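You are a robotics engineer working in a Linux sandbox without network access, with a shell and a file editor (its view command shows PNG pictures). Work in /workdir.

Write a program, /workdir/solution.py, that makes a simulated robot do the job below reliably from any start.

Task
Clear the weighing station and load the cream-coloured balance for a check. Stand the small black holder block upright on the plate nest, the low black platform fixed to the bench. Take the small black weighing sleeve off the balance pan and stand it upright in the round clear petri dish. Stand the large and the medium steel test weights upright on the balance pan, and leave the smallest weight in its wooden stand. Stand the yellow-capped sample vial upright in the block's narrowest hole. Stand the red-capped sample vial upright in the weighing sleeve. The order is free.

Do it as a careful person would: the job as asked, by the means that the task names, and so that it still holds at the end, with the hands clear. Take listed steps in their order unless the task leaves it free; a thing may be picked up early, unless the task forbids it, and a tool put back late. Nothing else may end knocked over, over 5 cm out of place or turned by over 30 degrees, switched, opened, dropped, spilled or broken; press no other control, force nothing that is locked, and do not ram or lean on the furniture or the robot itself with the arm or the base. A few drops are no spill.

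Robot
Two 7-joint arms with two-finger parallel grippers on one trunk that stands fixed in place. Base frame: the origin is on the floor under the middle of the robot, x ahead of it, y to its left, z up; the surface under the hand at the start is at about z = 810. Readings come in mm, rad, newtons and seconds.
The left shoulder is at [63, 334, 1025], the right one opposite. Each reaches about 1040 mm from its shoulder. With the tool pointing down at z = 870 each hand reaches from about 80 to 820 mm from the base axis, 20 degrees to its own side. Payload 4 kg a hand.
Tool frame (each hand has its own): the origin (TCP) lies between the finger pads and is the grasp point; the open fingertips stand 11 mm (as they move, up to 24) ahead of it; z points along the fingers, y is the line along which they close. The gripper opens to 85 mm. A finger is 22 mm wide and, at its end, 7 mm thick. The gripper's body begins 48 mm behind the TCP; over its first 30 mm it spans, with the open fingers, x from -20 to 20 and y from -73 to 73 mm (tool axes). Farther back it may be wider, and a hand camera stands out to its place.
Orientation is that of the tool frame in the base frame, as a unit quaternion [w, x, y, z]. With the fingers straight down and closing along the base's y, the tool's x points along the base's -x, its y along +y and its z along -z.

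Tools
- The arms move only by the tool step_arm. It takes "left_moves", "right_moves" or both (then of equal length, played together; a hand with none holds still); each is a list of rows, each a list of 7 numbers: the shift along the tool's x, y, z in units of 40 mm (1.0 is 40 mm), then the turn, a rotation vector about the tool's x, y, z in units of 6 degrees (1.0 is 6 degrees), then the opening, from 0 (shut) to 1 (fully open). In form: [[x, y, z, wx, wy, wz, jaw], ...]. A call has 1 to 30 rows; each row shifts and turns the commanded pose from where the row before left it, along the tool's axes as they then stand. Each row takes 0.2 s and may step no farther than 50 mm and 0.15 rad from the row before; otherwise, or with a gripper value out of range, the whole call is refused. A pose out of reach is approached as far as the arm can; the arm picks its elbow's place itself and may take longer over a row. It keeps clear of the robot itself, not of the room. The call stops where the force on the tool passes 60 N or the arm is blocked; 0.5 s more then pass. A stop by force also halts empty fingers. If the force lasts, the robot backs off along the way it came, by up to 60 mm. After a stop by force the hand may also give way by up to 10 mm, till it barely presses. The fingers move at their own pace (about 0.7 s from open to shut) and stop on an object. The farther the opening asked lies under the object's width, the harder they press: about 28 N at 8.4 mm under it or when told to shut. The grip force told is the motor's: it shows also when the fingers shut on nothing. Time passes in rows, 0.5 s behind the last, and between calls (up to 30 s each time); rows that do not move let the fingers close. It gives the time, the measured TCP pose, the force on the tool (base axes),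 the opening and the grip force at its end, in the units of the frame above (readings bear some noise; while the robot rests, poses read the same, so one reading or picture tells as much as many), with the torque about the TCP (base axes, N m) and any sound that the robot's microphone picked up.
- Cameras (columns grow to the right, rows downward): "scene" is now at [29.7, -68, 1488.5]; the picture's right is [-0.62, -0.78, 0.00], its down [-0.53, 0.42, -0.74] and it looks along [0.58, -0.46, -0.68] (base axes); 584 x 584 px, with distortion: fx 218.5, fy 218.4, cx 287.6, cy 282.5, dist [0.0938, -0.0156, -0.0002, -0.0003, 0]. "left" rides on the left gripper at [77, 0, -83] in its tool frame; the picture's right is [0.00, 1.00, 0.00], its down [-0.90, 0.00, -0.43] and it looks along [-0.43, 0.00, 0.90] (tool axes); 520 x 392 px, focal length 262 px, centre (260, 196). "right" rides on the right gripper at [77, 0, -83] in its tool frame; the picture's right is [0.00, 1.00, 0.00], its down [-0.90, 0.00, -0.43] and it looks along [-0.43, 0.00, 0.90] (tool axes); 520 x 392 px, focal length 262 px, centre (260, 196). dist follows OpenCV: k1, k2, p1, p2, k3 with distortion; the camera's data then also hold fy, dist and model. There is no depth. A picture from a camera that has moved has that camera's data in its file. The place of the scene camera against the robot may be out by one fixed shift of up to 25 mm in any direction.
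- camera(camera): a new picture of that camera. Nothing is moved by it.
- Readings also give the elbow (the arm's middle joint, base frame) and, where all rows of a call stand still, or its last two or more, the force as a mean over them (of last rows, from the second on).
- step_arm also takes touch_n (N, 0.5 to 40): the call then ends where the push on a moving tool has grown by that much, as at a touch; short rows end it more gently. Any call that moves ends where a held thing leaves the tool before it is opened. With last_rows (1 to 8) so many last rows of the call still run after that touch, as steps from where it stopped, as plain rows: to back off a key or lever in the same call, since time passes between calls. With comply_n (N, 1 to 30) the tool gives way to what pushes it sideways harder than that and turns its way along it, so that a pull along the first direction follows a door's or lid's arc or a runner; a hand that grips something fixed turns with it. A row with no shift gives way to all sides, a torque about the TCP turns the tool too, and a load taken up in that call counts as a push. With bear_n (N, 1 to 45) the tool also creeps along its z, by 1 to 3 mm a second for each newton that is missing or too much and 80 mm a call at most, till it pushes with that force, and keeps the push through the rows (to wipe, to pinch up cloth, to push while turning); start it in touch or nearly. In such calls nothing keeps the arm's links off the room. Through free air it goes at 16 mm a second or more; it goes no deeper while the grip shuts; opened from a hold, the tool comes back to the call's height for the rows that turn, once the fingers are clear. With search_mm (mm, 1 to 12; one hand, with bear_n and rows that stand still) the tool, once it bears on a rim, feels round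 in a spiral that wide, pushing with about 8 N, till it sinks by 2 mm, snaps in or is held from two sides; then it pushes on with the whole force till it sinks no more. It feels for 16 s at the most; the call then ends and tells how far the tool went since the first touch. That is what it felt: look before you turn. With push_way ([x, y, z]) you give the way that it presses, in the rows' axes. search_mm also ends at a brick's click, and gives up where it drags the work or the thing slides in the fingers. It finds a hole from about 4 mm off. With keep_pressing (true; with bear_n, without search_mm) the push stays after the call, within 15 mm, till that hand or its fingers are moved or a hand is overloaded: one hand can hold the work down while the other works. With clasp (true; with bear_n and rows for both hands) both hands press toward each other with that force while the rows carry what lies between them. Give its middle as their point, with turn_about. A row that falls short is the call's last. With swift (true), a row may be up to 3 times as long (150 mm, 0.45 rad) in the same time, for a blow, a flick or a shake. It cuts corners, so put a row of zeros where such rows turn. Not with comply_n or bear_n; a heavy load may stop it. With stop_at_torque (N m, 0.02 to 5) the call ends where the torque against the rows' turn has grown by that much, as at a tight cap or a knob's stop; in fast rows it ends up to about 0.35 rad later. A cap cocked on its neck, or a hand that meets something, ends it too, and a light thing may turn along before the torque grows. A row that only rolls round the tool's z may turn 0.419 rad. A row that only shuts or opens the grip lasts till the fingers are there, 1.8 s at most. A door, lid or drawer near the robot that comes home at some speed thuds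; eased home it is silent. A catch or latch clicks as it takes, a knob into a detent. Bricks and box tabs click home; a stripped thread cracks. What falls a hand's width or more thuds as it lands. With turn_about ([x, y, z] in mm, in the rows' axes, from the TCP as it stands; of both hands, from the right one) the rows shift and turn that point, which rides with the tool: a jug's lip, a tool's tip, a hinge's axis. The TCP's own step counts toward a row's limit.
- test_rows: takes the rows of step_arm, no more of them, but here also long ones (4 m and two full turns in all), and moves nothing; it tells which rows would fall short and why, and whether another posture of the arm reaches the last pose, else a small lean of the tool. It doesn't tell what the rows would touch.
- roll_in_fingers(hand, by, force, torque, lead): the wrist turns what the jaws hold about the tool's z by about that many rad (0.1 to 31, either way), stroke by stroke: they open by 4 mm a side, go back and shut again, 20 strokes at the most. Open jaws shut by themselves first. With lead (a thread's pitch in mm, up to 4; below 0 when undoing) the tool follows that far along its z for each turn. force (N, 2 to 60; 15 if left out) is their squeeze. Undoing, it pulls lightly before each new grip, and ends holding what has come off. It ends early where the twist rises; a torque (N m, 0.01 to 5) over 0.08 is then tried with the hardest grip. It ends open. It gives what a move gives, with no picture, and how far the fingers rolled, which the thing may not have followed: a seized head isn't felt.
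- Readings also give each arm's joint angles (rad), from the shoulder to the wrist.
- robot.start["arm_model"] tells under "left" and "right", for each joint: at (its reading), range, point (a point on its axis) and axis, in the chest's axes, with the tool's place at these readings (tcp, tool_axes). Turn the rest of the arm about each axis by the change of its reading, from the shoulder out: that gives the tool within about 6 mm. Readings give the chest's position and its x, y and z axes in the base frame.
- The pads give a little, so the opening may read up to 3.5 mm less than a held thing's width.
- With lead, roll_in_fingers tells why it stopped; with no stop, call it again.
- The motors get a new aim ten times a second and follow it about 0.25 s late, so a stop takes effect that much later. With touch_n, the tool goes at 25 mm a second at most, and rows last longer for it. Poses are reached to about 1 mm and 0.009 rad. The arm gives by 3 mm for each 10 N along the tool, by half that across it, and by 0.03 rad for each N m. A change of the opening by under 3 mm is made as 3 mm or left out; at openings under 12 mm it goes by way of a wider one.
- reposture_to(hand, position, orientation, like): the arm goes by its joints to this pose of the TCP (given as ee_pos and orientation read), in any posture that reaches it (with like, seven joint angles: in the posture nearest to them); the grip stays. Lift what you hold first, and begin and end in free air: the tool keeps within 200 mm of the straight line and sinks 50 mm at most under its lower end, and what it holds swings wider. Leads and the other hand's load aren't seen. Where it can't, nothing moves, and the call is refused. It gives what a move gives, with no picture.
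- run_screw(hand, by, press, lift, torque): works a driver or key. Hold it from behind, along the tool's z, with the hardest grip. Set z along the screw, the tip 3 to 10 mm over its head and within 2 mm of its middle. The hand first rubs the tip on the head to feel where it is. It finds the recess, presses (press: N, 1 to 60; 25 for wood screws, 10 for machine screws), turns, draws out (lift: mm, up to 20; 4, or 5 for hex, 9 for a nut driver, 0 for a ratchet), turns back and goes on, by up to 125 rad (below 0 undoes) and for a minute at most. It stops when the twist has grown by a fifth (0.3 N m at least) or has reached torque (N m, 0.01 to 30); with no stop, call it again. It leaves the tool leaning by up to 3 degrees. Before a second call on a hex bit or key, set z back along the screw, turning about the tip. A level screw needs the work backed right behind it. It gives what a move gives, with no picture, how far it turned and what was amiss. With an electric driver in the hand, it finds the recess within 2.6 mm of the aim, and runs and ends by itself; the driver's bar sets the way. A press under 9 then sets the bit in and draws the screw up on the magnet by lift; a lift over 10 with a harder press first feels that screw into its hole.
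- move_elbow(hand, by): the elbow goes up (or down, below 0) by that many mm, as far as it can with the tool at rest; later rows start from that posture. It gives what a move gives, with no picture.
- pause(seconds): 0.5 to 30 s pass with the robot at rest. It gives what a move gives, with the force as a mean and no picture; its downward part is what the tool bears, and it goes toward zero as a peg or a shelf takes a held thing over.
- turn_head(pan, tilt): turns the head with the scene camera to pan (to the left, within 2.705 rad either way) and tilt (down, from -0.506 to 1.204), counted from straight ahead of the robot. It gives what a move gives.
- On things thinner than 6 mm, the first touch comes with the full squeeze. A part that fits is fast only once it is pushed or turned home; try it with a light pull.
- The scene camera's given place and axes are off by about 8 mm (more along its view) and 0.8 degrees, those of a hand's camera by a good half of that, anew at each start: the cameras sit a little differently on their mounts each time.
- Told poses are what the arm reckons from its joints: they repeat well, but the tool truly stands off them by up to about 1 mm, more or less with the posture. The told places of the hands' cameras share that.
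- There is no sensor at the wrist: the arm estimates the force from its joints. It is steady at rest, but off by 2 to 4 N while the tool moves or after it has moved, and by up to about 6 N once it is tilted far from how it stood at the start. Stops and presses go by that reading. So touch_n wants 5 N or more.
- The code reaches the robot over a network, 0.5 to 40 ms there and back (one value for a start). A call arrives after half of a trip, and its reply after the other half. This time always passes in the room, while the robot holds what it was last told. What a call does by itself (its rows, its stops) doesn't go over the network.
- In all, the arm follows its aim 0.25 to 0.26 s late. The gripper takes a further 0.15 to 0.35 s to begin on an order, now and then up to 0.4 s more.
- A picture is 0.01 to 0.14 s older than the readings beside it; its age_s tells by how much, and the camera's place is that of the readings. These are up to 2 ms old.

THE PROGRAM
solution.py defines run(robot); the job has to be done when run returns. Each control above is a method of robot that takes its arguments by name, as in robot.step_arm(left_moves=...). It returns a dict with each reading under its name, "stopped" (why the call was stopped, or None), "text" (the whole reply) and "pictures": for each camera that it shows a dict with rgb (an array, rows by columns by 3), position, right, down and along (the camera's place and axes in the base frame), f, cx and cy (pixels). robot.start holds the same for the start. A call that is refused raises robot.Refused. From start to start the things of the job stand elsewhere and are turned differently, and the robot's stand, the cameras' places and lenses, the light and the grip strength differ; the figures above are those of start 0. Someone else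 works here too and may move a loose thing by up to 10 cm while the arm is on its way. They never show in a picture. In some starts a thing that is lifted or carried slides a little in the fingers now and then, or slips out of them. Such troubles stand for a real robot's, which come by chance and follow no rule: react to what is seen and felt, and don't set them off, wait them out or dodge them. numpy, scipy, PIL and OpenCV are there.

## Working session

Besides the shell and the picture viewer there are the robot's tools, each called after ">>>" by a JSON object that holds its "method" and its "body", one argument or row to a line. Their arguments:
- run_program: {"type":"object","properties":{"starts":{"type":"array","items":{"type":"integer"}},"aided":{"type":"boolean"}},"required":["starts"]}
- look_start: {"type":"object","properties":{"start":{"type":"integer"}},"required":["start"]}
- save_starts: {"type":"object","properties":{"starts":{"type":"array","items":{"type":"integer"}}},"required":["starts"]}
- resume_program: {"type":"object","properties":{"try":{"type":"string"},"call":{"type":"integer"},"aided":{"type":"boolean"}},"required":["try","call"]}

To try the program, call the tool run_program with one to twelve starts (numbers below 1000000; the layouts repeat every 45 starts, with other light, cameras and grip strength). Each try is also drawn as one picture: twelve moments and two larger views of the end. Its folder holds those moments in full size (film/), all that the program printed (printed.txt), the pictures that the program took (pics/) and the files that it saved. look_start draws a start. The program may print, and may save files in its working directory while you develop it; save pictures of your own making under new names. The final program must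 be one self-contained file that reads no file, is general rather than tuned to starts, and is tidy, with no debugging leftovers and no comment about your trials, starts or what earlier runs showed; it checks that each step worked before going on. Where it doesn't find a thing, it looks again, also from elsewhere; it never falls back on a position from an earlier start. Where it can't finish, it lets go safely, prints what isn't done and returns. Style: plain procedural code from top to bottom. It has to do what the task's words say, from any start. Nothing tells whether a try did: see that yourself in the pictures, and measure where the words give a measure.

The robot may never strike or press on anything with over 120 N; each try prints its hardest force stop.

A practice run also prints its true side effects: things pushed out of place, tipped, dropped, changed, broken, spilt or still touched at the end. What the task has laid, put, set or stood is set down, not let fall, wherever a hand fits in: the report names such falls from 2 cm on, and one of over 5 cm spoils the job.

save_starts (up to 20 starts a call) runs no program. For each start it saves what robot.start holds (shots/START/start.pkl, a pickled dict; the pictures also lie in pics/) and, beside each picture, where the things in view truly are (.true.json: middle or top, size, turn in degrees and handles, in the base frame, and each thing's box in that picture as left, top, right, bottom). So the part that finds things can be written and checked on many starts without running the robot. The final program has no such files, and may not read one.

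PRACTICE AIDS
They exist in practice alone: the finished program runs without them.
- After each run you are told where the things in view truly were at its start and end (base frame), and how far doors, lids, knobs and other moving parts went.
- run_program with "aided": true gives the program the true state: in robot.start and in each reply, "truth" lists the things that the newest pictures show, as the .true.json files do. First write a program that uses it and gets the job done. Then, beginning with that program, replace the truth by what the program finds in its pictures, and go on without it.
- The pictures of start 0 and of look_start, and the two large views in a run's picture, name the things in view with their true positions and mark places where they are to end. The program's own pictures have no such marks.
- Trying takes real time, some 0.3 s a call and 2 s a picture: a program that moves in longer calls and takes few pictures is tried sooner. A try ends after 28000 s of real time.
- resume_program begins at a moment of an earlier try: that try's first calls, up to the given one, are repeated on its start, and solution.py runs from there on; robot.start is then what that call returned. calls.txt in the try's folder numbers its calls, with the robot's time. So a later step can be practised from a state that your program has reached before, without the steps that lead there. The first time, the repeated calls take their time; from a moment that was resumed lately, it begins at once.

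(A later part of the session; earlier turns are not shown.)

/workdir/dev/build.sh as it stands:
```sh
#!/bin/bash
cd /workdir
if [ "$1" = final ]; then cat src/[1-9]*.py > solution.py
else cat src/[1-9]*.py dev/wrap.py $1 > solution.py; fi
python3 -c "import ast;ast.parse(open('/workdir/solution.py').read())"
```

```bash
cd /workdir; dev/build.sh; cat dev/sum.sh; cat dev/lt; cat dev/off.py; cat dev/lyblock.py; cat dev/exp_lay.py; ls runs | tail -30; df -h /workdir | tail -1
```

```text
#!/bin/bash
# compact summary of runs: dev/sum.sh 020
for d in /workdir/runs/$1_start*; do echo "== $(basename $d): $(tail -2 $d/printed.txt | tr '\n' ' ' | cut -c1-200)"
grep -E '^## .*(> carry|> forget|FAILED|NO ROUTE|hook_in False|pick_up False|straighten)|Traceback|REFUSED' $d/log.txt | sed -E 's/^## (t[0-9]+) p[0-9]+ /\1 /; s/ pick \[.*cost/ c/; s/ gap .*//; s/> carry //; s/final True//; s/final False/ASIDE/' | cut -c1-60 | tr '\n' ';'; echo; done
#!/bin/bash
# lt run t0 t1 : notes between sim times, without the coarse candidates
grep '^##' /workdir/runs/$1/log.txt | awk -v a=$2 -v b=$3 '{t=substr($2,2)+0} t>=a && t<=b' | grep -v ' r 3 ' | sed -E 's/^## //; s/ +measure / /; s/ views ([0-9]+) r 7/ v\1/' | cut -c1-${4:-170}
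import sys,time; sys.path.insert(0,'/workdir/dev')
from data import *
from mont import mont
exec(''.join(open(f).read() for f in sorted(glob.glob('/workdir/src/[1-8]*.py'))))
np.set_printoptions(suppress=True,precision=2,linewidth=200)
NAMES = {"vial holder block": "block", "weighing sleeve": "sleeve", "petri dish": "dish", "hundred gram test weight": "large weight", "fifty gram test weight": "medium weight"}
def truth_of(v):
    if 'T' in v: return v['T']
    out={}
    for t in v['truth'] or []:
        n=NAMES.get(t['name']); p=np.array(t.get('centre',t.get('top',[0,0,0])),float)
        if t['name']=='sample vial':
            b=to_bench(p)
            if b[1]<-185 and b[0]<-80: continue
            uv=pixels(v,*camera_of(v),p+[0,0,20*(t.get('tilt',0)<45)])
            if not(12<uv[0]<508 and 12<uv[1]<380): continue
            w=12 if t.get('tilt',0)>45 else 7
            pa=layers_of(v)[max(int(uv[1])-w,0):int(uv[1])+w+1,max(int(uv[0])-w,0):int(uv[0])+w+1]; pa=pa-np.median(layers_of(v)[::9,::9],(0,1))
            r,y=np.percentile(pa[...,1],85),np.percentile(pa[...,2],85)
            if max(r,y)<.12: continue
            n='red vial' if r>y else 'yellow vial'
        if n:
            z=t['foot_top_z'][0] if 'foot_top_z' in t else p[2]-(3 if n=='sleeve' else 4)
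            out[n]=np.r_[p[:2],z,t['yaw'],t.get('tilt',0)]
    v['T']=out
    return out
def setup(d):
    D=load(d); state.clear(); V=D['shots']
    state.update({'bench':D['bench'],'mount':{},'things':{},'held':None,'failed':[],'parked':{'left':False,'right':False},'finger views':{},'D':D})
    for h in SIDE:
        rgb=np.ascontiguousarray(cv2.imread(f'{d}/pics/000_{h}.png')[:,:,::-1])
        state['finger views'][h]=[dict(hand=h,rgb=rgb,gap=85.2,f=V[0]['f'],centre=V[0]['centre'])]+[v for v in V[:18] if v['hand']==h and v['gap']>84.6]; calibrate(h)
    for v in V:
        if 'load' not in v:
            v['load']=None
            c=[t for t in v['truth'] if v['held'] and t['name']==KEY[v['held']]]
            if c:
                t=min(c,key=lambda t:np.linalg.norm(np.array(t.get('centre',t.get('top')))-v['at'])); p=t.get('centre',t.get('top'))
                v['load']=(corners_of(v['held'],dict(at=np.r_[p[:2],t.get('foot_top_z',[p[2]-3])[0]],turn=t['yaw'],lying=False))-v['at'])@v['axes']
    return V
def overlay(v,name,place,half=40,size=256,g=.7,dots=True):
    eye,axes=camera_of(v); o=OUTLINES[name]; p=np.array(place[:3]); p=p+[0,0,AXIS_HEIGHT.get(name,0)]
    P=o[:,:3]@outline_axes(name,np.array([place[3]]),(eye-p)[None])[0].T+p; uv=pixels(v,eye,axes,P); c=uv.mean(0); k=size/2/(half*v['f']/((P.mean(0)-eye)@axes[:,2]))
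    im=cv2.warpAffine(v['rgb'],np.array([[k,0,size/2-k*c[0]],[0,k,size/2-k*c[1]]]),(size,size),flags=cv2.INTER_CUBIC); im=(255*(im/255.)**g).astype(np.uint8)
    for q,r in zip((uv-c)*k+size/2,o) if dots else []: cv2.circle(im,tuple(int(round(a*4)) for a in q),4,{-1:(0,160,255),0:(0,255,0),1:(255,60,255),2:(255,255,0),3:(255,0,0),4:(255,255,255)}[int(r[6])],-1,cv2.LINE_AA,2)
    return im
exec(open('/workdir/dev/off.py').read())
ims=[];lab=[]
for d in sys.argv[1:]:
    V=setup('/workdir/runs/'+d); seen=[]
    for v in V:
        c=[t for t in v['truth'] or [] if t['name']=='vial holder block' and t.get('tilt',0)>60]
        if not c or v['held']: continue
        p=np.array(c[0]['centre']); eye,axes=camera_of(v); uv=pixels(v,eye,axes,p); dist=np.linalg.norm(eye-p)
        if not(30<uv[0]<490 and 30<uv[1]<360) or dist>330 or any(np.linalg.norm(eye-e)<40 for e in seen): continue
        el=np.degrees(np.arcsin((eye-p)[2]/dist))
        if el>68: continue
        seen.append(eye); k=110/(50*v['f']/((p-eye)@axes[:,2]))
        im=cv2.warpAffine(v['rgb'],np.array([[k,0,110-k*uv[0]],[0,k,110-k*uv[1]]]),(220,220),flags=cv2.INTER_CUBIC)
        ims.append((255*(im/255.)**.55).astype(np.uint8)); lab.append('%d a%d e%d'%(v['index'],np.degrees(np.arctan2(*(eye-p)[1::-1])),el))
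mont(ims[:35],7,'/tmp/m.png',1,lab[:35])

_find_everything = find_everything
def find_everything():
    _find_everything(); seed = int(abs(state["bench"][0]) + abs(state["bench"][1]) + abs(state["things"]["dish"]["at"][0])); rng = np.random.default_rng(seed)
    for name in [LAY[i] for i in rng.permutation(len(LAY))[:3]]:
        if name not in state["things"]: continue
        G = [dict(g, place_tilt=g["tilt"] - 90, final=False) for g in picks(name, state["things"][name]) if 54 <= g["tilt"] <= 70]
        if not G: continue
        r, hh = SHAPES[name]["radius"], SHAPES[name]["height"]
        for g in G: g["place_hold"] = g["hold"] + axes_of(0, g["tilt"]).T @ [0, 0, hh / 2] + axes_of(0, g["place_tilt"]).T @ [0, 0, -r - 12]
        free = free_spots(name, from_bench([100, 280, 0])); plan = best_place(name, G, list(free[rng.permutation(min(len(free), 24))[:2]]))
        if not np.isfinite(plan["cost"]) or not pick_up(name, plan): note("skip", name); continue
        h = plan["hand"]; place = plan["place"] + [0, 0, 0, rng.uniform(-90, 90), 0]
        if strain(h, place) > 0.9 or clearance(h, place[None], 30)[0] < 3: place = plan["place"]
        if not travel(h, shifted(place, 25)): note("no way", name)
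        touch_down(h, place[2] - 30); set_fingers(h, plan["gap"]); state["held"] = None; move(h, shifted(pose_now(h), 35), step=8)
        v = look(h); t = min([t for t in v["truth"] if t["name"] == KEY[name]], key=lambda t: apart(t.get("centre", t.get("top")), v["at"]))
        note("laid", name, t); p = np.array(t.get("centre", t.get("top")), float)
        state["things"][name] = dict(at=np.r_[p[:2], BENCH_Z], turn=0, lying=True); forget(name); find_lost()
LAY = ["sleeve", "red vial", "yellow vial", "large weight", "medium weight"]
021_start27
021_start29
021_start3
021_start5
021_start7
022_start17
022_start24
022_start26
022_start29
023_start14
023_start24
023_start26
023_start29
024_start0
024_start14
024_start17
024_start24
024_start29
025_start0
025_start14
025_start17
025_start24
025_start26
025_start29
026_start0
026_start14
026_start17
026_start24
026_start26
026_start29
/dev/vda        252G  3.9G   78G   5% /
```

>>> {"method": "run_program", "body": {
  "starts": [2,19,15,41,0,1,4,6],
  "aided": true
}}

```text
start 2: the program ran to its end; ended at 851 s after 521 calls; force stops 0; side effects: none; picture: runs/027_start2/film.png
truly, at the start (base frame, mm): vial holder block middle [807.0, -382.0, 836.0], turned 94.0 degrees; plate nest top [446.0, -716.0, 839.0], turned 0.0 degrees; weighing sleeve top [764.0, -256.0, 871.0], turned -78.0 degrees; petri dish top [724.0, -580.0, 814.0], turned 94.0 degrees; hundred gram test weight middle [396.0, -369.0, 829.0], turned -107.0 degrees; weighing pan top [742.0, -253.0, 868.0], turned 0.0 degrees; fifty gram test weight middle [309.0, -379.0, 825.0], turned 127.0 degrees; sample vial middle [707.0, -869.0, 833.0], turned -20.0 degrees; holder block narrow hole top [794.0, -395.0, 835.0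], turned 94.0 degrees; sample vial middle [477.0, -164.0, 833.0], turned -177.0 degrees; vial cap middle [454.0, -193.0, 946.0], turned 165.0 degrees; vial cap middle [434.0, -193.0, 946.0], turned -30.0 degrees; vial cap middle [474.0, -193.0, 946.0], turned -53.0 degrees; vial cap middle [494.0, -193.0, 946.0], turned -58.0 degrees; vial cap middle [514.0, -193.0, 946.0], turned -89.0 degrees; glass vial middle [454.0, -193.0, 926.0], turned 165.0 degrees
truly, at the end (base frame, mm): vial holder block middle [448.0, -715.0, 865.0], turned 47.0 degrees; plate nest top [446.0, -716.0, 839.0], turned 0.0 degrees; weighing sleeve top [724.0, -582.0, 817.0], turned -171.0 degrees; petri dish top [724.0, -580.0, 814.0], turned 94.0 degrees; hundred gram test weight middle [724.0, -241.0, 887.0], turned -88.0 degrees; weighing pan top [742.0, -253.0, 867.0], turned 0.0 degrees; fifty gram test weight middle [760.0, -242.0, 882.0], turned -163.0 degrees; sample vial middle [429.0, -715.0, 887.0], turned 10.0 degrees; holder block narrow hole top [429.0, -715.0, 864.0], turned 47.0 degrees; sample vial middle [724.0, -581.0, 840.0], turned -96.0 degrees; emergency stop middle [135.0, -719.0, 899.0], slid to 0.0 (shut 0.0, open 6.0); clamp valve middle [132.0, -795.0, 862.0], turned to 0.0 degrees (shut 0.0, open 90.0); air pump switch middle [72.0, -795.0, 862.0], turned to 0.0 degrees (shut 0.0, open 90.0); sample vial middle [240.0, -915.0, 836.0], turned -12.0 degrees; shaker heat dial middle [7.0, -796.0, 862.0], turned to -60.0 degrees (shut -60.0, open 60.0); shaker run key middle [6.0, -717.0, 876.0], slid to -0.0 (shut 0.0, open 2.0)
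truly, parts that move: rear clamp jaw slides from -1 (shut) to 3 (open) mm: -1.1 at the start, -1.1 to -1.1 on the way, -1.1 at the end; front clamp jaw slides from -1 (shut) to 3 (open) mm: -1.1 at the start, -1.1 to -1.1 on the way, -1.1 at the end; emergency stop slides from 0 (shut) to 6 (open) mm: 0 at the start, 0 to 0 on the way, 0 at the end; clamp valve turns from 0 (shut) to 90 (open) degrees: 0 at the start, 0 to 0 on the way, 0 at the end; air pump switch turns from 0 (shut) to 90 (open) degrees: 0 at the start, 0 to 0 on the way, 0 at the end; shaker heat dial turns from -60 (shut) to 60 (open) degrees: -60 at the start, -60 to -60 on the way, -60 at the end; shaker run key slides from 0 (shut) to 2 (open) mm: -0 at the start, -0 to -0 on the way, -0 at the end; balance calibrate key slides from 0 (shut) to 2 (open) mm: -0 at the start, -0 to -0 on the way, -0 at the end
Everything is in its place.
sim 851 s, cpu 66 s, 85 pictures, tries 0221711

start 19: the program ran to its end; ended at 583 s after 360 calls; force stops 0; side effects: weight tipped; picture: runs/027_start19/film.png
truly, at the start (base frame, mm): vial holder block middle [764.0, -425.0, 836.0], turned 107.0 degrees; plate nest top [396.0, -716.0, 839.0], turned 0.0 degrees; weighing sleeve top [661.0, -245.0, 871.0], turned -174.0 degrees; petri dish top [766.0, -727.0, 814.0], turned -47.0 degrees; hundred gram test weight middle [237.0, -591.0, 829.0], turned 99.0 degrees; weighing pan top [692.0, -253.0, 868.0], turned 0.0 degrees; fifty gram test weight middle [382.0, -289.0, 825.0], turned -138.0 degrees; sample vial middle [391.0, -881.0, 833.0], turned -121.0 degrees; holder block narrow hole top [755.0, -441.0, 835.0], turned 107.0 degrees; sample vial middle [305.0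, -268.0, 833.0], turned 0.0 degrees; glass vial middle [387.0, -599.0, 962.0], turned 30.0 degrees; rear clamp jaw middle [387.0, -577.0, 925.0], slid to -1.1 (shut -1.0, open 3.0); front clamp jaw middle [387.0, -620.0, 925.0], slid to -1.1 (shut -1.0, open 3.0); vial clamp module middle [387.0, -592.0, 875.0], turned 0.0 degrees; vial cap middle [384.0, -193.0, 946.0], turned -30.0 degrees; vial cap middle [404.0, -193.0, 946.0], turned 165.0 degrees
truly, at the end (base frame, mm): vial holder block middle [401.0, -713.0, 865.0], turned 92.0 degrees; plate nest top [396.0, -716.0, 839.0], turned 0.0 degrees; weighing sleeve top [768.0, -728.0, 817.0], turned -180.0 degrees; petri dish top [766.0, -727.0, 814.0], turned -47.0 degrees; hundred gram test weight middle [715.0, -243.0, 887.0], turned -173.0 degrees; weighing pan top [692.0, -253.0, 867.0], turned 0.0 degrees; fifty gram test weight middle [392.0, -280.0, 819.0], turned -128.0 degrees; sample vial middle [388.0, -726.0, 887.0], turned -122.0 degrees; holder block narrow hole top [388.0, -726.0, 864.0], turned 92.0 degrees; sample vial middle [768.0, -727.0, 840.0], turned 36.0 degrees; emergency stop middle [85.0, -719.0, 899.0], slid to 0.0 (shut 0.0, open 6.0); clamp valve middle [82.0, -795.0, 862.0], turned to 0.0 degrees (shut 0.0, open 90.0); air pump switch middle [22.0, -795.0, 862.0], turned to 0.0 degrees (shut 0.0, open 90.0); glass vial middle [387.0, -599.0, 962.0], turned 30.0 degrees; sample vial middle [190.0, -915.0, 836.0], turned -12.0 degrees; sample vial middle [230.0, -915.0, 836.0], turned 19.0 degrees
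truly, parts that move: rear clamp jaw slides from -1 (shut) to 3 (open) mm: -1.1 at the start, -1.1 to -1.1 on the way, -1.1 at the end; front clamp jaw slides from -1 (shut) to 3 (open) mm: -1.1 at the start, -1.1 to -1.1 on the way, -1.1 at the end; emergency stop slides from 0 (shut) to 6 (open) mm: 0 at the start, 0 to 0 on the way, 0 at the end; clamp valve turns from 0 (shut) to 90 (open) degrees: 0 at the start, 0 to 0 on the way, 0 at the end; air pump switch turns from 0 (shut) to 90 (open) degrees: 0 at the start, 0 to 0 on the way, 0 at the end; balance power key slides from 0 (shut) to 2 (open) mm: -0 at the start, -0 to -0 on the way, -0 at the end; balance calibrate key slides from 0 (shut) to 2 (open) mm: -0 at the start, -0 to -0 on the way, -0 at the end; balance tare key slides from 0 (shut) to 2 (open) mm: -0 at the start, -0 to -0 on the way, -0 at the end
Not done: medium weight is not in its place.
sim 582 s, cpu 51 s, 63 pictures, tries 0211121

start 15: the program ran to its end; ended at 639 s after 356 calls; force stops 0; side effects: none; picture: runs/027_start15/film.png
truly, at the start (base frame, mm): vial holder block middle [893.0, 281.0, 836.0], turned 30.0 degrees; plate nest top [822.0, -190.0, 839.0], turned 45.0 degrees; weighing sleeve top [675.0, 342.0, 871.0], turned -25.0 degrees; petri dish top [949.0, 14.0, 814.0], turned 91.0 degrees; hundred gram test weight middle [606.0, 49.0, 829.0], turned -80.0 degrees; weighing pan top [704.0, 346.0, 868.0], turned 45.0 degrees; fifty gram test weight middle [397.0, 109.0, 825.0], turned -59.0 degrees; sample vial middle [759.0, -246.0, 833.0], turned 103.0 degrees; holder block narrow hole top [876.0, 286.0, 835.0], turned 30.0 degrees; sample vial middle [535.0, 97.0, 833.0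], turned 177.0 degrees; vial cap middle [457.0, 184.0, 946.0], turned -150.0 degrees; vial cap middle [471.0, 198.0, 946.0], turned -8.0 degrees; vial cap middle [443.0, 170.0, 946.0], turned 15.0 degrees; vial cap middle [486.0, 213.0, 946.0], turned -13.0 degrees; vial cap middle [500.0, 227.0, 946.0], turned -44.0 degrees; vial cap middle [514.0, 241.0, 946.0], turned -69.0 degrees
truly, at the end (base frame, mm): vial holder block middle [823.0, -190.0, 865.0], turned -40.0 degrees; plate nest top [822.0, -190.0, 839.0], turned 45.0 degrees; weighing sleeve top [949.0, 15.0, 817.0], turned -98.0 degrees; petri dish top [950.0, 14.0, 814.0], turned 91.0 degrees; hundred gram test weight middle [724.0, 354.0, 887.0], turned -101.0 degrees; weighing pan top [704.0, 346.0, 867.0], turned 45.0 degrees; fifty gram test weight middle [685.0, 342.0, 882.0], turned -75.0 degrees; holder block narrow hole top [822.0, -171.0, 864.0], turned -40.0 degrees; barrier belt middle [181.0, 819.0, 929.0], its own corners [[-121.0, 1111.0, 905.0], [482.0, 527.0, 905.0], [482.0, 527.0, 955.0], [-121.0, 1111.0, 955.0]], 8% lying open; barrier belt middle [402.0, 1087.0, 929.0], its own corners [[120.0, 1358.0, 905.0], [683.0, 816.0, 905.0], [683.0, 816.0, 955.0], [120.0, 1358.0, 955.0]], 8% lying open
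truly, parts that move: emergency stop slides from 0 (shut) to 6 (open) mm: 0 at the start, 0 to 0 on the way, 0 at the end; shaker run key slides from 0 (shut) to 2 (open) mm: -0 at the start, -0 to -0 on the way, -0 at the end; clamp valve turns from 0 (shut) to 90 (open) degrees: 0 at the start, 0 to 0 on the way, 0 at the end; air pump switch turns from 0 (shut) to 90 (open) degrees: 0 at the start, 0 to 0 on the way, 0 at the end; mains switch turns from 0 (shut) to 90 (open) degrees: 90 at the start, 90 to 90 on the way, 90 at the end; shaker speed dial turns from -60 (shut) to 60 (open) degrees: -60 at the start, -60 to -60 on the way, -60 at the end; shaker heat dial turns from -60 (shut) to 60 (open) degrees: -60 at the start, -60 to -60 on the way, -60 at the end; rear clamp jaw slides from -1 (shut) to 3 (open) mm: -1.1 at the start, -1.1 to -1.1 on the way, -1.1 at the end
Everything is in its place.
sim 639 s, cpu 46 s, 51 pictures, tries 0211111

start 41: the program ran to its end; ended at 638 s after 386 calls; force stops 0; side effects: none; picture: runs/027_start41/film.png
truly, at the start (base frame, mm): vial holder block middle [733.0, 233.0, 836.0], turned -52.0 degrees; plate nest top [786.0, -226.0, 839.0], turned 45.0 degrees; weighing sleeve top [661.0, 332.0, 871.0], turned 110.0 degrees; petri dish top [862.0, -130.0, 814.0], turned 6.0 degrees; hundred gram test weight middle [503.0, -127.0, 829.0], turned -35.0 degrees; weighing pan top [668.0, 310.0, 868.0], turned 45.0 degrees; fifty gram test weight middle [674.0, 74.0, 825.0], turned -91.0 degrees; sample vial middle [821.0, -326.0, 833.0], turned -167.0 degrees; holder block narrow hole top [735.0, 251.0, 835.0], turned -52.0 degrees; sample vial middle [316.0, 97.0, 833.0],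 turned -120.0 degrees; vial cap middle [478.0, 206.0, 946.0], turned -69.0 degrees; vial cap middle [493.0, 191.0, 946.0], turned -91.0 degrees; vial cap middle [465.0, 192.0, 946.0], turned -44.0 degrees; vial cap middle [507.0, 178.0, 946.0], turned -120.0 degrees; vial cap middle [451.0, 177.0, 946.0], turned -13.0 degrees; glass vial middle [478.0, 206.0, 926.0], turned -69.0 degrees
truly, at the end (base frame, mm): vial holder block middle [787.0, -222.0, 865.0], turned -41.0 degrees; plate nest top [786.0, -226.0, 839.0], turned 45.0 degrees; weighing sleeve top [861.0, -130.0, 817.0], turned 118.0 degrees; petri dish top [862.0, -130.0, 814.0], turned 6.0 degrees; hundred gram test weight middle [688.0, 318.0, 887.0], turned 40.0 degrees; weighing pan top [668.0, 310.0, 867.0], turned 45.0 degrees; fifty gram test weight middle [648.0, 308.0, 882.0], turned -111.0 degrees; sample vial middle [786.0, -203.0, 887.0], turned -157.0 degrees; sample vial middle [860.0, -130.0, 840.0], turned 141.0 degrees; barrier belt middle [145.0, 784.0, 929.0], its own corners [[-156.0, 1076.0, 905.0], [447.0, 492.0, 905.0], [447.0, 492.0, 955.0], [-156.0, 1076.0, 955.0]], 8% lying open; barrier belt middle [366.0, 1052.0, 929.0], its own corners [[84.0, 1323.0, 905.0], [648.0, 781.0, 905.0], [648.0, 781.0, 955.0], [84.0, 1323.0, 955.0]], 8% lying open; mains switch middle [442.0, -684.0, 862.0], turned to 90.0 degrees (shut 0.0, open 90.0)
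truly, parts that move: rear clamp jaw slides from -1 (shut) to 3 (open) mm: -1.1 at the start, -1.1 to -1.1 on the way, -1.1 at the end; emergency stop slides from 0 (shut) to 6 (open) mm: 0 at the start, 0 to 0 on the way, 0 at the end; clamp valve turns from 0 (shut) to 90 (open) degrees: 0 at the start, 0 to 0 on the way, 0 at the end; shaker run key slides from 0 (shut) to 2 (open) mm: -0 at the start, -0 to -0 on the way, -0 at the end; air pump switch turns from 0 (shut) to 90 (open) degrees: 0 at the start, 0 to 0 on the way, 0 at the end; mains switch turns from 0 (shut) to 90 (open) degrees: 90 at the start, 90 to 90 on the way, 90 at the end; shaker speed dial turns from -60 (shut) to 60 (open) degrees: -60 at the start, -60 to -60 on the way, -60 at the end; shaker heat dial turns from -60 (shut) to 60 (open) degrees: -60 at the start, -60 to -60 on the way, -60 at the end
Everything is in its place.
sim 638 s, cpu 50 s, 61 pictures, tries 0211111

start 0: the program ran to its end; ended at 530 s after 332 calls; force stops 0; side effects: none; picture: runs/027_start0/film.png
truly, at the start (base frame, mm): vial holder block middle [845.0, -528.0, 836.0], turned 140.0 degrees; plate nest top [447.0, -716.0, 839.0], turned 0.0 degrees; weighing sleeve top [742.0, -253.0, 871.0], turned 0.0 degrees; petri dish top [672.0, -815.0, 814.0], turned 111.0 degrees; hundred gram test weight middle [365.0, -231.0, 829.0], turned -79.0 degrees; weighing pan top [742.0, -253.0, 868.0], turned 0.0 degrees; fifty gram test weight middle [419.0, -327.0, 825.0], turned -111.0 degrees; sample vial middle [408.0, -771.0, 833.0], turned -64.0 degrees; holder block narrow hole top [846.0, -546.0, 835.0], turned 140.0 degrees; sample vial middle [316.0, -227.0, 833.0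], turned 104.0 degrees; vial cap middle [534.0, -193.0, 946.0], turned -114.0 degrees; vial cap middle [514.0, -193.0, 946.0], turned -89.0 degrees; vial cap middle [494.0, -193.0, 946.0], turned -58.0 degrees; vial cap middle [474.0, -193.0, 946.0], turned -53.0 degrees; vial cap middle [534.0, -213.0, 946.0], turned -136.0 degrees; glass vial middle [534.0, -193.0, 926.0], turned -114.0 degrees
truly, at the end (base frame, mm): vial holder block middle [448.0, -713.0, 865.0], turned -175.0 degrees; plate nest top [447.0, -716.0, 839.0], turned 0.0 degrees; weighing sleeve top [673.0, -814.0, 817.0], turned -35.0 degrees; petri dish top [672.0, -815.0, 814.0], turned 111.0 degrees; hundred gram test weight middle [725.0, -241.0, 887.0], turned -92.0 degrees; weighing pan top [742.0, -253.0, 867.0], turned 0.0 degrees; fifty gram test weight middle [761.0, -261.0, 882.0], turned -116.0 degrees; sample vial middle [462.0, -725.0, 887.0], turned -119.0 degrees; holder block narrow hole top [462.0, -725.0, 864.0], turned -175.0 degrees; emergency stop middle [135.0, -719.0, 899.0], slid to 0.0 (shut 0.0, open 6.0); clamp valve middle [132.0, -795.0, 862.0], turned to 0.0 degrees (shut 0.0, open 90.0); air pump switch middle [72.0, -795.0, 862.0], turned to 0.0 degrees (shut 0.0, open 90.0); sample vial middle [240.0, -915.0, 836.0], turned -12.0 degrees; shaker heat dial middle [7.0, -796.0, 862.0], turned to -60.0 degrees (shut -60.0, open 60.0); shaker run key middle [6.0, -717.0, 876.0], slid to -0.0 (shut 0.0, open 2.0); sample vial middle [280.0, -915.0, 836.0], turned 19.0 degrees
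truly, parts that move: rear clamp jaw slides from -1 (shut) to 3 (open) mm: -1.1 at the start, -1.1 to -1.1 on the way, -1.1 at the end; front clamp jaw slides from -1 (shut) to 3 (open) mm: -1.1 at the start, -1.1 to -1.1 on the way, -1.1 at the end; emergency stop slides from 0 (shut) to 6 (open) mm: 0 at the start, 0 to 0 on the way, 0 at the end; clamp valve turns from 0 (shut) to 90 (open) degrees: 0 at the start, 0 to 0 on the way, 0 at the end; air pump switch turns from 0 (shut) to 90 (open) degrees: 0 at the start, 0 to 0 on the way, 0 at the end; shaker heat dial turns from -60 (shut) to 60 (open) degrees: -60 at the start, -60 to -60 on the way, -60 at the end; shaker run key slides from 0 (shut) to 2 (open) mm: -0 at the start, -0 to -0 on the way, -0 at the end; balance calibrate key slides from 0 (shut) to 2 (open) mm: -0 at the start, -0 to -0 on the way, -0 at the end
Everything is in its place.
sim 530 s, cpu 44 s, 57 pictures, tries 0211111

start 1: the program ran to its end; ended at 863 s after 524 calls; force stops 0; side effects: none; picture: runs/027_start1/film.png
truly, at the start (base frame, mm): vial holder block middle [791.0, 100.0, 836.0], turned 8.0 degrees; plate nest top [786.0, -226.0, 839.0], turned 45.0 degrees; weighing sleeve top [696.0, 325.0, 871.0], turned -129.0 degrees; petri dish top [911.0, -163.0, 814.0], turned 33.0 degrees; hundred gram test weight middle [418.0, -69.0, 829.0], turned 144.0 degrees; weighing pan top [668.0, 310.0, 868.0], turned 45.0 degrees; fifty gram test weight middle [554.0, 46.0, 825.0], turned -16.0 degrees; sample vial middle [822.0, -278.0, 833.0], turned -4.0 degrees; holder block narrow hole top [777.0, 111.0, 835.0], turned 8.0 degrees; sample vial middle [485.0, -18.0, 833.0], turned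 -13.0 degrees; vial cap middle [478.0, 206.0, 946.0], turned -69.0 degrees; vial cap middle [465.0, 192.0, 946.0], turned -44.0 degrees; vial cap middle [493.0, 191.0, 946.0], turned -91.0 degrees; vial cap middle [451.0, 177.0, 946.0], turned -13.0 degrees; vial cap middle [507.0, 178.0, 946.0], turned -120.0 degrees; glass vial middle [478.0, 206.0, 926.0], turned -69.0 degrees
truly, at the end (base frame, mm): vial holder block middle [786.0, -224.0, 865.0], turned 48.0 degrees; plate nest top [786.0, -226.0, 839.0], turned 45.0 degrees; weighing sleeve top [910.0, -163.0, 817.0], turned 159.0 degrees; petri dish top [911.0, -163.0, 814.0], turned 33.0 degrees; hundred gram test weight middle [487.0, -92.0, 829.0], turned 149.0 degrees; weighing pan top [668.0, 310.0, 868.0], turned 45.0 degrees; fifty gram test weight middle [689.0, 317.0, 883.0], turned -47.0 degrees; sample vial middle [767.0, -225.0, 887.0], turned -18.0 degrees; holder block narrow hole top [767.0, -225.0, 864.0], turned 48.0 degrees; sample vial middle [910.0, -163.0, 840.0], turned -90.0 degrees; barrier belt middle [145.0, 784.0, 929.0], its own corners [[-156.0, 1076.0, 905.0], [447.0, 492.0, 905.0], [447.0, 492.0, 955.0], [-156.0, 1076.0, 955.0]], 8% lying open; barrier belt middle [366.0, 1052.0, 929.0], its own corners [[84.0, 1323.0, 905.0], [648.0, 781.0, 905.0], [648.0, 781.0, 955.0], [84.0, 1323.0, 955.0]], 8% lying open; mains switch middle [442.0, -684.0, 862.0], turned to 90.0 degrees (shut 0.0, open 90.0)
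truly, parts that move: balance power key slides from 0 (shut) to 2 (open) mm: -0 at the start, -0 to -0 on the way, -0 at the end; rear clamp jaw slides from -1 (shut) to 3 (open) mm: -1.1 at the start, -1.1 to -1.1 on the way, -1.1 at the end; front clamp jaw slides from -1 (shut) to 3 (open) mm: -1.1 at the start, -1.1 to -1.1 on the way, -1.1 at the end; emergency stop slides from 0 (shut) to 6 (open) mm: 0 at the start, 0 to 0 on the way, 0 at the end; clamp valve turns from 0 (shut) to 90 (open) degrees: 0 at the start, 0 to 0 on the way, 0 at the end; shaker run key slides from 0 (shut) to 2 (open) mm: -0 at the start, -0 to -0 on the way, -0 at the end; air pump switch turns from 0 (shut) to 90 (open) degrees: 0 at the start, 0 to 0 on the way, 0 at the end; mains switch turns from 0 (shut) to 90 (open) degrees: 90 at the start, 90 to 90 on the way, 90 at the end
Not done: large weight is not in its place.
sim 863 s, cpu 67 s, 107 pictures, tries 0111011

start 4: the program ran to its end; ended at 423 s after 260 calls; force stops 0; side effects: sample is still touched; picture: runs/027_start4/film.png
truly, at the start (base frame, mm): vial holder block middle [892.0, 98.0, 836.0], turned 5.0 degrees; plate nest top [751.0, -261.0, 839.0], turned 45.0 degrees; weighing sleeve top [633.0, 275.0, 871.0], turned 45.0 degrees; petri dish top [746.0, -145.0, 814.0], turned -136.0 degrees; hundred gram test weight middle [486.0, -151.0, 829.0], turned 106.0 degrees; weighing pan top [633.0, 275.0, 868.0], turned 45.0 degrees; fifty gram test weight middle [429.0, -35.0, 825.0], turned -57.0 degrees; sample vial middle [682.0, -339.0, 833.0], turned -152.0 degrees; holder block narrow hole top [878.0, 111.0, 835.0], turned 5.0 degrees; sample vial middle [315.0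, 102.0, 833.0], turned -140.0 degrees; vial cap middle [429.0, 156.0, 946.0], turned -44.0 degrees; vial cap middle [443.0, 170.0, 946.0], turned -69.0 degrees; vial cap middle [415.0, 142.0, 946.0], turned -13.0 degrees; vial cap middle [458.0, 156.0, 946.0], turned -91.0 degrees; vial cap middle [401.0, 128.0, 946.0], turned -8.0 degrees; vial cap middle [472.0, 142.0, 946.0], turned -120.0 degrees
truly, at the end (base frame, mm): vial holder block middle [751.0, -258.0, 865.0], turned 75.0 degrees; plate nest top [751.0, -261.0, 839.0], turned 45.0 degrees; weighing sleeve top [744.0, -144.0, 817.0], turned -55.0 degrees; petri dish top [746.0, -145.0, 814.0], turned -136.0 degrees; hundred gram test weight middle [652.0, 283.0, 887.0], turned -130.0 degrees; weighing pan top [633.0, 275.0, 867.0], turned 45.0 degrees; fifty gram test weight middle [613.0, 273.0, 882.0], turned -58.0 degrees; sample vial middle [734.0, -266.0, 887.0], turned -116.0 degrees; holder block narrow hole top [734.0, -267.0, 864.0], turned 75.0 degrees; sample vial middle [744.0, -142.0, 886.0], turned 156.0 degrees; front clamp jaw middle [677.0, -201.0, 925.0], slid to -1.1 (shut -1.0, open 3.0); petri dish middle [746.0, -145.0, 817.0], turned -136.0 degrees; rear clamp jaw middle [647.0, -170.0, 925.0], slid to -1.1 (shut -1.0, open 3.0); vial clamp module middle [657.0, -181.0, 875.0], turned 45.0 degrees; air hose middle [620.0, -67.0, 838.0]; air hose middle [614.0, -70.0, 819.0]
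truly, parts that move: balance power key slides from 0 (shut) to 2 (open) mm: -0 at the start, -0 to -0 on the way, -0 at the end; balance tare key slides from 0 (shut) to 2 (open) mm: -0 at the start, -0 to -0 on the way, -0 at the end; rear clamp jaw slides from -1 (shut) to 3 (open) mm: -1.1 at the start, -1.1 to -1.1 on the way, -1.1 at the end; front clamp jaw slides from -1 (shut) to 3 (open) mm: -1.1 at the start, -1.1 to -1.1 on the way, -1.1 at the end; emergency stop slides from 0 (shut) to 6 (open) mm: 0 at the start, 0 to 0 on the way, 0 at the end; shaker run key slides from 0 (shut) to 2 (open) mm: -0 at the start, -0 to -0 on the way, -0 at the end; air pump switch turns from 0 (shut) to 90 (open) degrees: 0 at the start, 0 to 0 on the way, 0 at the end; shaker heat dial turns from -60 (shut) to 60 (open) degrees: -60 at the start, -60 to -60 on the way, -60 at the end
Traceback (most recent call last):
  File "solution.py", line 1522, in run
    try: _run(spy(robot))
         ~~~~^^^^^^^^^^^^
  File "solution.py", line 1431, in run
    carry(name, plan)
    ~~~~~^^^^^^^^^^^^
  File "solution.py", line 1489, in g
    r = f(*a, **k)
  File "solution.py", line 1374, in carry
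    set_down(name, plan)
    ~~~~~~~~^^^^^^^^^^^^
  File "solution.py", line 1489, in g
    r = f(*a, **k)
  File "solution.py", line 1352, in set_down
    if lower_load(name, plan):
       ~~~~~~~~~~^^^^^^^^^^^^
  File "solution.py", line 1344, in lower_load
    if not (still_held(hand) and move(hand, shifted(pose_now(hand), 20), step=4)):
                                 ~~~~^^^^^^^^^^^^^^^^^^^^^^^^^^^^^^^^^^^^^^^^^^^
  File "solution.py", line 558, in move
    went = steer(hand, [(point[:3], axes_of(point[3], point[4])) for point in poses], **options)
  File "solution.py", line 551, in steer
    return play(hand, [np.r_[(end - start) @ axes / 40, np.degrees(Rotation.from_matrix(axes.T @ ahead).as_rotvec()) / 6]
  File "solution.py", line 542, in play
    state["reading"] = state["robot"].step_arm(**{hand + "_moves": chunk}, **options)
                       ~~~~~~~~~~~~~~~~~~~~~~~^^^^^^^^^^^^^^^^^^^^^^^^^^^^^^^^^^^^^^^
  File "solution.py", line 1458, in call
    try: r = getattr(robot, name)(**k)
             ~~~~~~~~~~~~~~~~~~~~^^^^^
Refused: row 1 steps farther than a row can; nothing moved
sim 424 s, cpu 36 s, 41 pictures, tries 0111111

start 6: the program ran to its end; ended at 535 s after 337 calls; force stops 0; side effects: none; picture: runs/027_start6/film.png
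truly, at the start (base frame, mm): vial holder block middle [534.0, 745.0, 836.0], turned -68.0 degrees; plate nest top [765.0, 447.0, 839.0], turned 90.0 degrees; weighing sleeve top [296.0, 728.0, 871.0], turned -44.0 degrees; petri dish top [702.0, 758.0, 814.0], turned -87.0 degrees; hundred gram test weight middle [567.0, 349.0, 829.0], turned -58.0 degrees; weighing pan top [303.0, 742.0, 868.0], turned 90.0 degrees; fifty gram test weight middle [444.0, 434.0, 825.0], turned -171.0 degrees; sample vial middle [763.0, 654.0, 833.0], turned 102.0 degrees; holder block narrow hole top [542.0, 762.0, 835.0], turned -68.0 degrees; sample vial middle [418.0, 361.0, 833.0], turned 56.0 degrees; vial cap middle [303.0, 494.0, 946.0], turned -72.0 degrees; vial cap middle [303.0, 514.0, 946.0], turned -76.0 degrees; vial cap middle [303.0, 474.0, 946.0], turned -118.0 degrees; vial cap middle [303.0, 534.0, 946.0], turned -161.0 degrees; vial cap middle [303.0, 454.0, 946.0], turned 142.0 degrees; vial cap middle [283.0, 474.0, 946.0], turned 83.0 degrees
truly, at the end (base frame, mm): vial holder block middle [763.0, 450.0, 865.0], turned -50.0 degrees; plate nest top [765.0, 447.0, 839.0], turned 90.0 degrees; weighing sleeve top [703.0, 757.0, 817.0], turned -39.0 degrees; petri dish top [702.0, 758.0, 814.0], turned -87.0 degrees; hundred gram test weight middle [292.0, 727.0, 887.0], turned -104.0 degrees; weighing pan top [303.0, 742.0, 867.0], turned 90.0 degrees; fifty gram test weight middle [293.0, 764.0, 882.0], turned -104.0 degrees; sample vial middle [765.0, 468.0, 887.0], turned 67.0 degrees; sample vial middle [702.0, 757.0, 840.0], turned 135.0 degrees; balance tare key middle [300.0, 865.0, 1065.0], slid to -0.0 (shut 0.0, open 2.0); balance calibrate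 key middle [345.0, 865.0, 1065.0], slid to -0.0 (shut 0.0, open 2.0); balance cable middle [392.0, 920.0, 954.0]; vial cap middle [243.0, 534.0, 946.0], turned -24.0 degrees; vial cap middle [263.0, 534.0, 946.0], turned -46.0 degrees; vial cap middle [283.0, 534.0, 946.0], turned -75.0 degrees; vial cap middle [303.0, 534.0, 946.0], turned -161.0 degrees
truly, parts that move: rear clamp jaw slides from -1 (shut) to 3 (open) mm: -1.1 at the start, -1.1 to -1.1 on the way, -1.1 at the end; balance calibrate key slides from 0 (shut) to 2 (open) mm: -0 at the start, -0 to -0 on the way, -0 at the end; balance power key slides from 0 (shut) to 2 (open) mm: -0 at the start, -0 to -0 on the way, -0 at the end; balance tare key slides from 0 (shut) to 2 (open) mm: -0 at the start, -0 to -0 on the way, -0 at the end; front clamp jaw slides from -1 (shut) to 3 (open) mm: -1.1 at the start, -1.1 to -1.1 on the way, -1.1 at the end; emergency stop slides from 0 (shut) to 6 (open) mm: 0 at the start, 0 to 0 on the way, 0 at the end; shaker run key slides from 0 (shut) to 2 (open) mm: -0 at the start, -0 to -0 on the way, -0 at the end; shaker speed dial turns from -60 (shut) to 60 (open) degrees: -60 at the start, -60 to -60 on the way, -60 at the end
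Everything is in its place.
sim 535 s, cpu 49 s, 57 pictures, tries 0111311
```

```bash
cd /workdir; dev/sum.sh 027; echo; tail -42 runs/027_start4/log.txt | head -22 | cut -c1-260
```

```text
== 027_start0: Everything is in its place. sim 530 s, cpu 44 s, 57 pictures, tries 0211111 
t137 sleeve right c 0.04 ;t180 block right c 0.30 ;t194 > forget block;t194 < pick_up False 65.50;t194 > forget block;t206 medium weight right c 1.41 ;t250 red vial right c 1.55 ;t308 large weight left c 1.17 ;t364 block right c 2.85 ;t424 yellow vial right c 1.32 ;t454 < hook_in False 16.49;
== 027_start1: Not done: large weight is not in its place. sim 863 s, cpu 67 s, 107 pictures, tries 0111011 
t523 block right c 0.30 ;t585 sleeve right c 0.90 ;t635 medium weight left c 0.33 ;t696 red vial right c 0.60 ;t767 yellow vial right c 1.72 ;
== 027_start15: Everything is in its place. sim 639 s, cpu 46 s, 51 pictures, tries 0211111 
t12 > straighten_arm left;t142 sleeve right c 1.21 ;t205 large weight left c 0.21 ;t220 > straighten_arm right;t267 medium weight left c 0.33 ;t315 red vial right c 1.48 ;t392 block left c 3.65 ASIDE;t450 block right c 0.20 ;t508 yellow vial right c 0.51 ;
== 027_start19: Not done: medium weight is not in its place. sim 582 s, cpu 51 s, 63 pictures, tries 0211121 
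t136 block right c 0.05 ;t149 > forget block;t149 < pick_up False 65.40;t149 > forget block;t161 sleeve right c 0.08 ;t208 large weight left c 1.12 ;t274 block right c 0.11 ;t329 yellow vial right c 0.57 ;t383 medium weight right c 2.44 ;t405 TRAVEL FAILED right [675.6,-265.8,928.8,-123.8,-22.0] [;t427 red vial right c 2.47 ;t486 medium weight right c 3.18 ;t506 < pick_up False 27.00;t506 > forget medium weight;
== 027_start2: Everything is in its place. sim 851 s, cpu 66 s, 85 pictures, tries 0221711 
t115 sleeve right c 0.18 ;t163 block right c 0.38 ;t175 > forget block;t175 < pick_up False 65.50;t175 > forget block;t183 medium weight left c 0.67 ;t244 large weight right c 0.42 ;t258 > straighten_arm left;t284 TRAVEL FAILED right [723.2,-262.7,930.3,45.9,10.0] [395;t337 large weight right c 4.56 ASIDE;t380 large weight right c 4.56 ASIDE;t427 block right c 0.02 ;t469 yellow vial right c 0.58 ;t519 large weight right c 0.01 ;t541 TRAVEL FAILED right [719.8,-261.8,931.4,5.9,22.0] [692.;t559 large weight right c 8.86 ASIDE;t579 TRAVEL FAILED right [737.3,-387.1,866.5,-35.3,30.0] [69;t598 large weight right c 4.89 ASIDE;t643 large weight right c 0.01 ;t684 red vial left c 12.46 ASIDE;t741 red vial right c 0.27 ;
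== 027_start4: Refused: row 1 steps farther than a row can; nothing moved sim 424 s, cpu 36 s, 41 pictures, tries 0111111 
t114 sleeve left c 0.34 ;t179 large weight left c 0.25 ;t227 medium weight left c 0.28 ;t272 block right c 1.28 ;t332 yellow vial right c 0.54 ;t386 red vial right c 1.74 ;t424 < hook_in False 28.23;260 step_arm REFUSED row 1 steps farther than a row can; not;Traceback (most recent call last):;
== 027_start41: Everything is in its place. sim 638 s, cpu 50 s, 61 pictures, tries 0211111 
t179 sleeve right c 0.30 ;t224 large weight left c 0.19 ;t280 red vial right c 0.33 ;t352 medium weight left c 0.52 ;t407 block left c 3.53 ASIDE;t447 block right c 0.28 ;t504 yellow vial right c 0.49 ;
== 027_start6: Everything is in its place. sim 535 s, cpu 49 s, 57 pictures, tries 0111311 
t143 block left c 0.04 ;t182 sleeve left c 0.11 ;t229 large weight left c 0.40 ;t250 TRAVEL FAILED left [287.0,760.5,930.1,31.9,30.0] [562.8;t268 large weight left c 4.60 ASIDE;t307 yellow vial left c 0.51 ;t360 red vial left c 0.51 ;t416 medium weight left c 1.16 ;t456 large weight left c 0.08 ;

257 step r 4 t421.4 [743.9,-134.0,914.4] F [0.2,-1.4,-0.8] gap 14.5 24.5 q [0.5,1.3,0.8,0.0,-0.2,1.8,-1.3]  
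258 step r 25 t422.5 [743.3,-134.5,914.1] F [0.4,-0.9,-0.8] gap 14.5 23.6 q [0.5,1.3,0.8,0.0,-0.2,1.8,-1.3]  
259 step r 4 t423.5 [742.5,-134.2,914.1] F [0.5,-0.6,-0.4] gap 14.5 23.9 q [0.5,1.3,0.8,0.1,-0.2,1.8,-1.3]  
## t424 p40 < hook_in False 28.23
260 step_arm REFUSED row 1 steps farther than a row can; nothing moved
Traceback (most recent call last):
  File "solution.py", line 1522, in run
    try: _run(spy(robot))
         ~~~~^^^^^^^^^^^^
  File "solution.py", line 1431, in run
    carry(name, plan)
    ~~~~~^^^^^^^^^^^^
  File "solution.py", line 1489, in g
    r = f(*a, **k)
  File "solution.py", line 1374, in carry
    set_down(name, plan)
    ~~~~~~~~^^^^^^^^^^^^
  File "solution.py", line 1489, in g
    r = f(*a, **k)
  File "solution.py", line 1352, in set_down
    if lower_load(name, plan):
       ~~~~~~~~~~^^^^^^^^^^^^
```

```bash
cd /workdir; grep -n -A16 't41[0-9]' runs/027_start4/log.txt | grep -v '^--' | head -20 | cut -c1-330; echo; grep -B12 -A1 'hook_in False' runs/027_start0/log.txt | cut -c1-300
```

```text
267:246 step r 10 t411.0 [710.6,-92.7,930.3] F [-0.3,-0.8,-1.1] gap 14.5 23.9 q [0.8,1.1,0.8,0.7,-0.2,1.4,-1.3]  
268:247 step r 1 t411.7 [710.0,-94.2,915.2] F [0.1,0.5,-1.0] gap 14.5 23.6 q [0.8,1.1,0.8,0.8,-0.2,1.3,-1.3]  
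269:## t413 p40   measure sleeve views 1 r 7 sure 1.68 bench [76.3,85.5,814.0] shift [-1.8,-0.1] err[-1.1,0.4] 
270:## t413 p40   measure red vial views 1 r 7 sure 2.92 bench [86.1,136.4,862.3] shift [-0.2,0.1] err[-0.9,-0.5] tilt 1 in hand
271:250 step r 1 t413.5 [710.2,-95.2,929.1] F [-0.2,-0.2,-1.1] gap 14.5 23.8 q [0.8,1.1,0.8,0.7,-0.2,1.4,-1.3]  
272:251 step r 2 t414.4 [739.1,-137.1,928.7] F [-1.5,0.0,1.0] gap 14.5 23.4 q [0.7,1.1,0.8,0.7,-0.2,1.3,-1.3]  
273:252 step r 1 t415.3 [738.8,-138.5,914.1] F [-1.3,-0.9,-0.1] gap 14.5 23.7 q [0.7,1.1,0.8,0.7,-0.2,1.3,-1.3]  
274:253 step r 3 t416.4 [738.8,-137.3,913.9] F [-1.5,-0.4,-0.1] gap 14.5 23.5 q [0.7,1.1,0.8,0.7,-0.2,1.3,-1.3]  
275:254 step r 3 t417.6 [739.1,-138.4,914.2] F [-1.6,-0.3,-0.5] gap 14.5 23.4 q [0.7,1.1,0.8,0.8,-0.2,1.3,-1.3]  
276:255 step r 3 t418.7 [739.1,-137.3,913.9] F [-1.6,-1.2,-0.4] gap 14.5 23.6 q [0.7,1.1,0.8,0.7,-0.2,1.3,-1.3]  
277:256 step r 3 t419.8 [738.9,-138.2,914.1] F [-1.7,-1.1,-0.4] gap 14.5 24.0 q [0.7,1.1,0.8,0.8,-0.2,1.3,-1.3]  
278-257 step r 4 t421.4 [743.9,-134.0,914.4] F [0.2,-1.4,-0.8] gap 14.5 24.5 q [0.5,1.3,0.8,0.0,-0.2,1.8,-1.3]  
279-258 step r 25 t422.5 [743.3,-134.5,914.1] F [0.4,-0.9,-0.8] gap 14.5 23.6 q [0.5,1.3,0.8,0.0,-0.2,1.8,-1.3]  
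280-259 step r 4 t423.5 [742.5,-134.2,914.1] F [0.5,-0.6,-0.4] gap 14.5 23.9 q [0.5,1.3,0.8,0.1,-0.2,1.8,-1.3]  
281-## t424 p40 < hook_in False 28.23
282-260 step_arm REFUSED row 1 steps farther than a row can; nothing moved
283-Traceback (most recent call last):
284-  File "solution.py", line 1522, in run
285-    try: _run(spy(robot))
286-         ~~~~^^^^^^^^^^^^

273 step r 3 t438.1 [401.6,-768.9,881.6] F [0.4,0.9,0.2] gap 14.4 27.8 q [-1.4,0.6,-0.5,1.8,-0.3,0.5,1.2]  
## t438 p47 < pick_up True 14.40
274 step r 3 t439.2 [401.7,-768.9,954.3] F [1.7,1.6,0.0] gap 14.4 28.0 q [-1.4,0.5,-0.4,1.7,-0.3,0.7,1.1]  
275 step r 9 t441.7 [445.2,-668.3,976.8] F [-1.4,0.9,0.4] gap 14.4 27.8 q [0.2,0.4,1.0,1.9,-0.1,0.6,-0.6]  
## t443 p48   measure block views 1 r 7 sure 2.38 bench [0.9,0.9,839.0] shift [0.8,0.2] err[0.2,0.3] dturn -0.8 
## t443 p48   measure yellow vial views 1 r 7 sure 2.58 bench [-0.4,39.5,919.5] shift [0.1,0.0] err[0.0,-0.1] in hand
278 step r 2 t443.7 [459.5,-719.5,976.6] F [-1.8,1.7,0.4] gap 13.2 27.8 q [-0.0,0.5,0.9,1.7,-0.2,0.6,-0.5]  
279 step r 3 t444.8 [460.5,-719.4,977.5] F [-0.2,1.6,-0.2] gap 13.2 28.0 q [-0.0,0.5,0.9,1.7,-0.2,0.6,-0.5]  
280 step r 3 t445.9 [460.0,-719.2,977.1] F [0.0,1.3,0.4] gap 12.7 27.6 q [-0.0,0.5,0.9,1.8,-0.2,0.6,-0.5]  
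281 step r 4 t447.2 [473.9,-715.3,976.4] F [-1.8,1.7,-0.6] gap 12.7 28.1 q [0.1,0.7,0.9,1.5,-0.0,0.9,-0.6]  
282 step r 25 t452.7 [474.7,-715.6,949.4] F [-2.1,0.5,0.4] gap 12.7 27.7 q [0.1,0.7,0.9,1.6,-0.0,0.8,-0.6] stopped in row 25 (right hand): the force on the tool changed by as much as was asked; the commanded pose now  
283 step r 4 t454.0 [459.8,-719.5,965.5] F [-0.4,0.6,-2.9] gap 12.7 27.7 q [-0.0,0.5,0.8,1.8,-0.2,0.6,-0.5]  
## t454 p48 < hook_in False 16.49
284 step r 5 t455.5 [460.0,-719.4,985.4] F [0.3,1.9,-1.9] gap 12.7 27.5 q [-0.0,0.5,0.9,1.7,-0.1,0.6,-0.5]  
```

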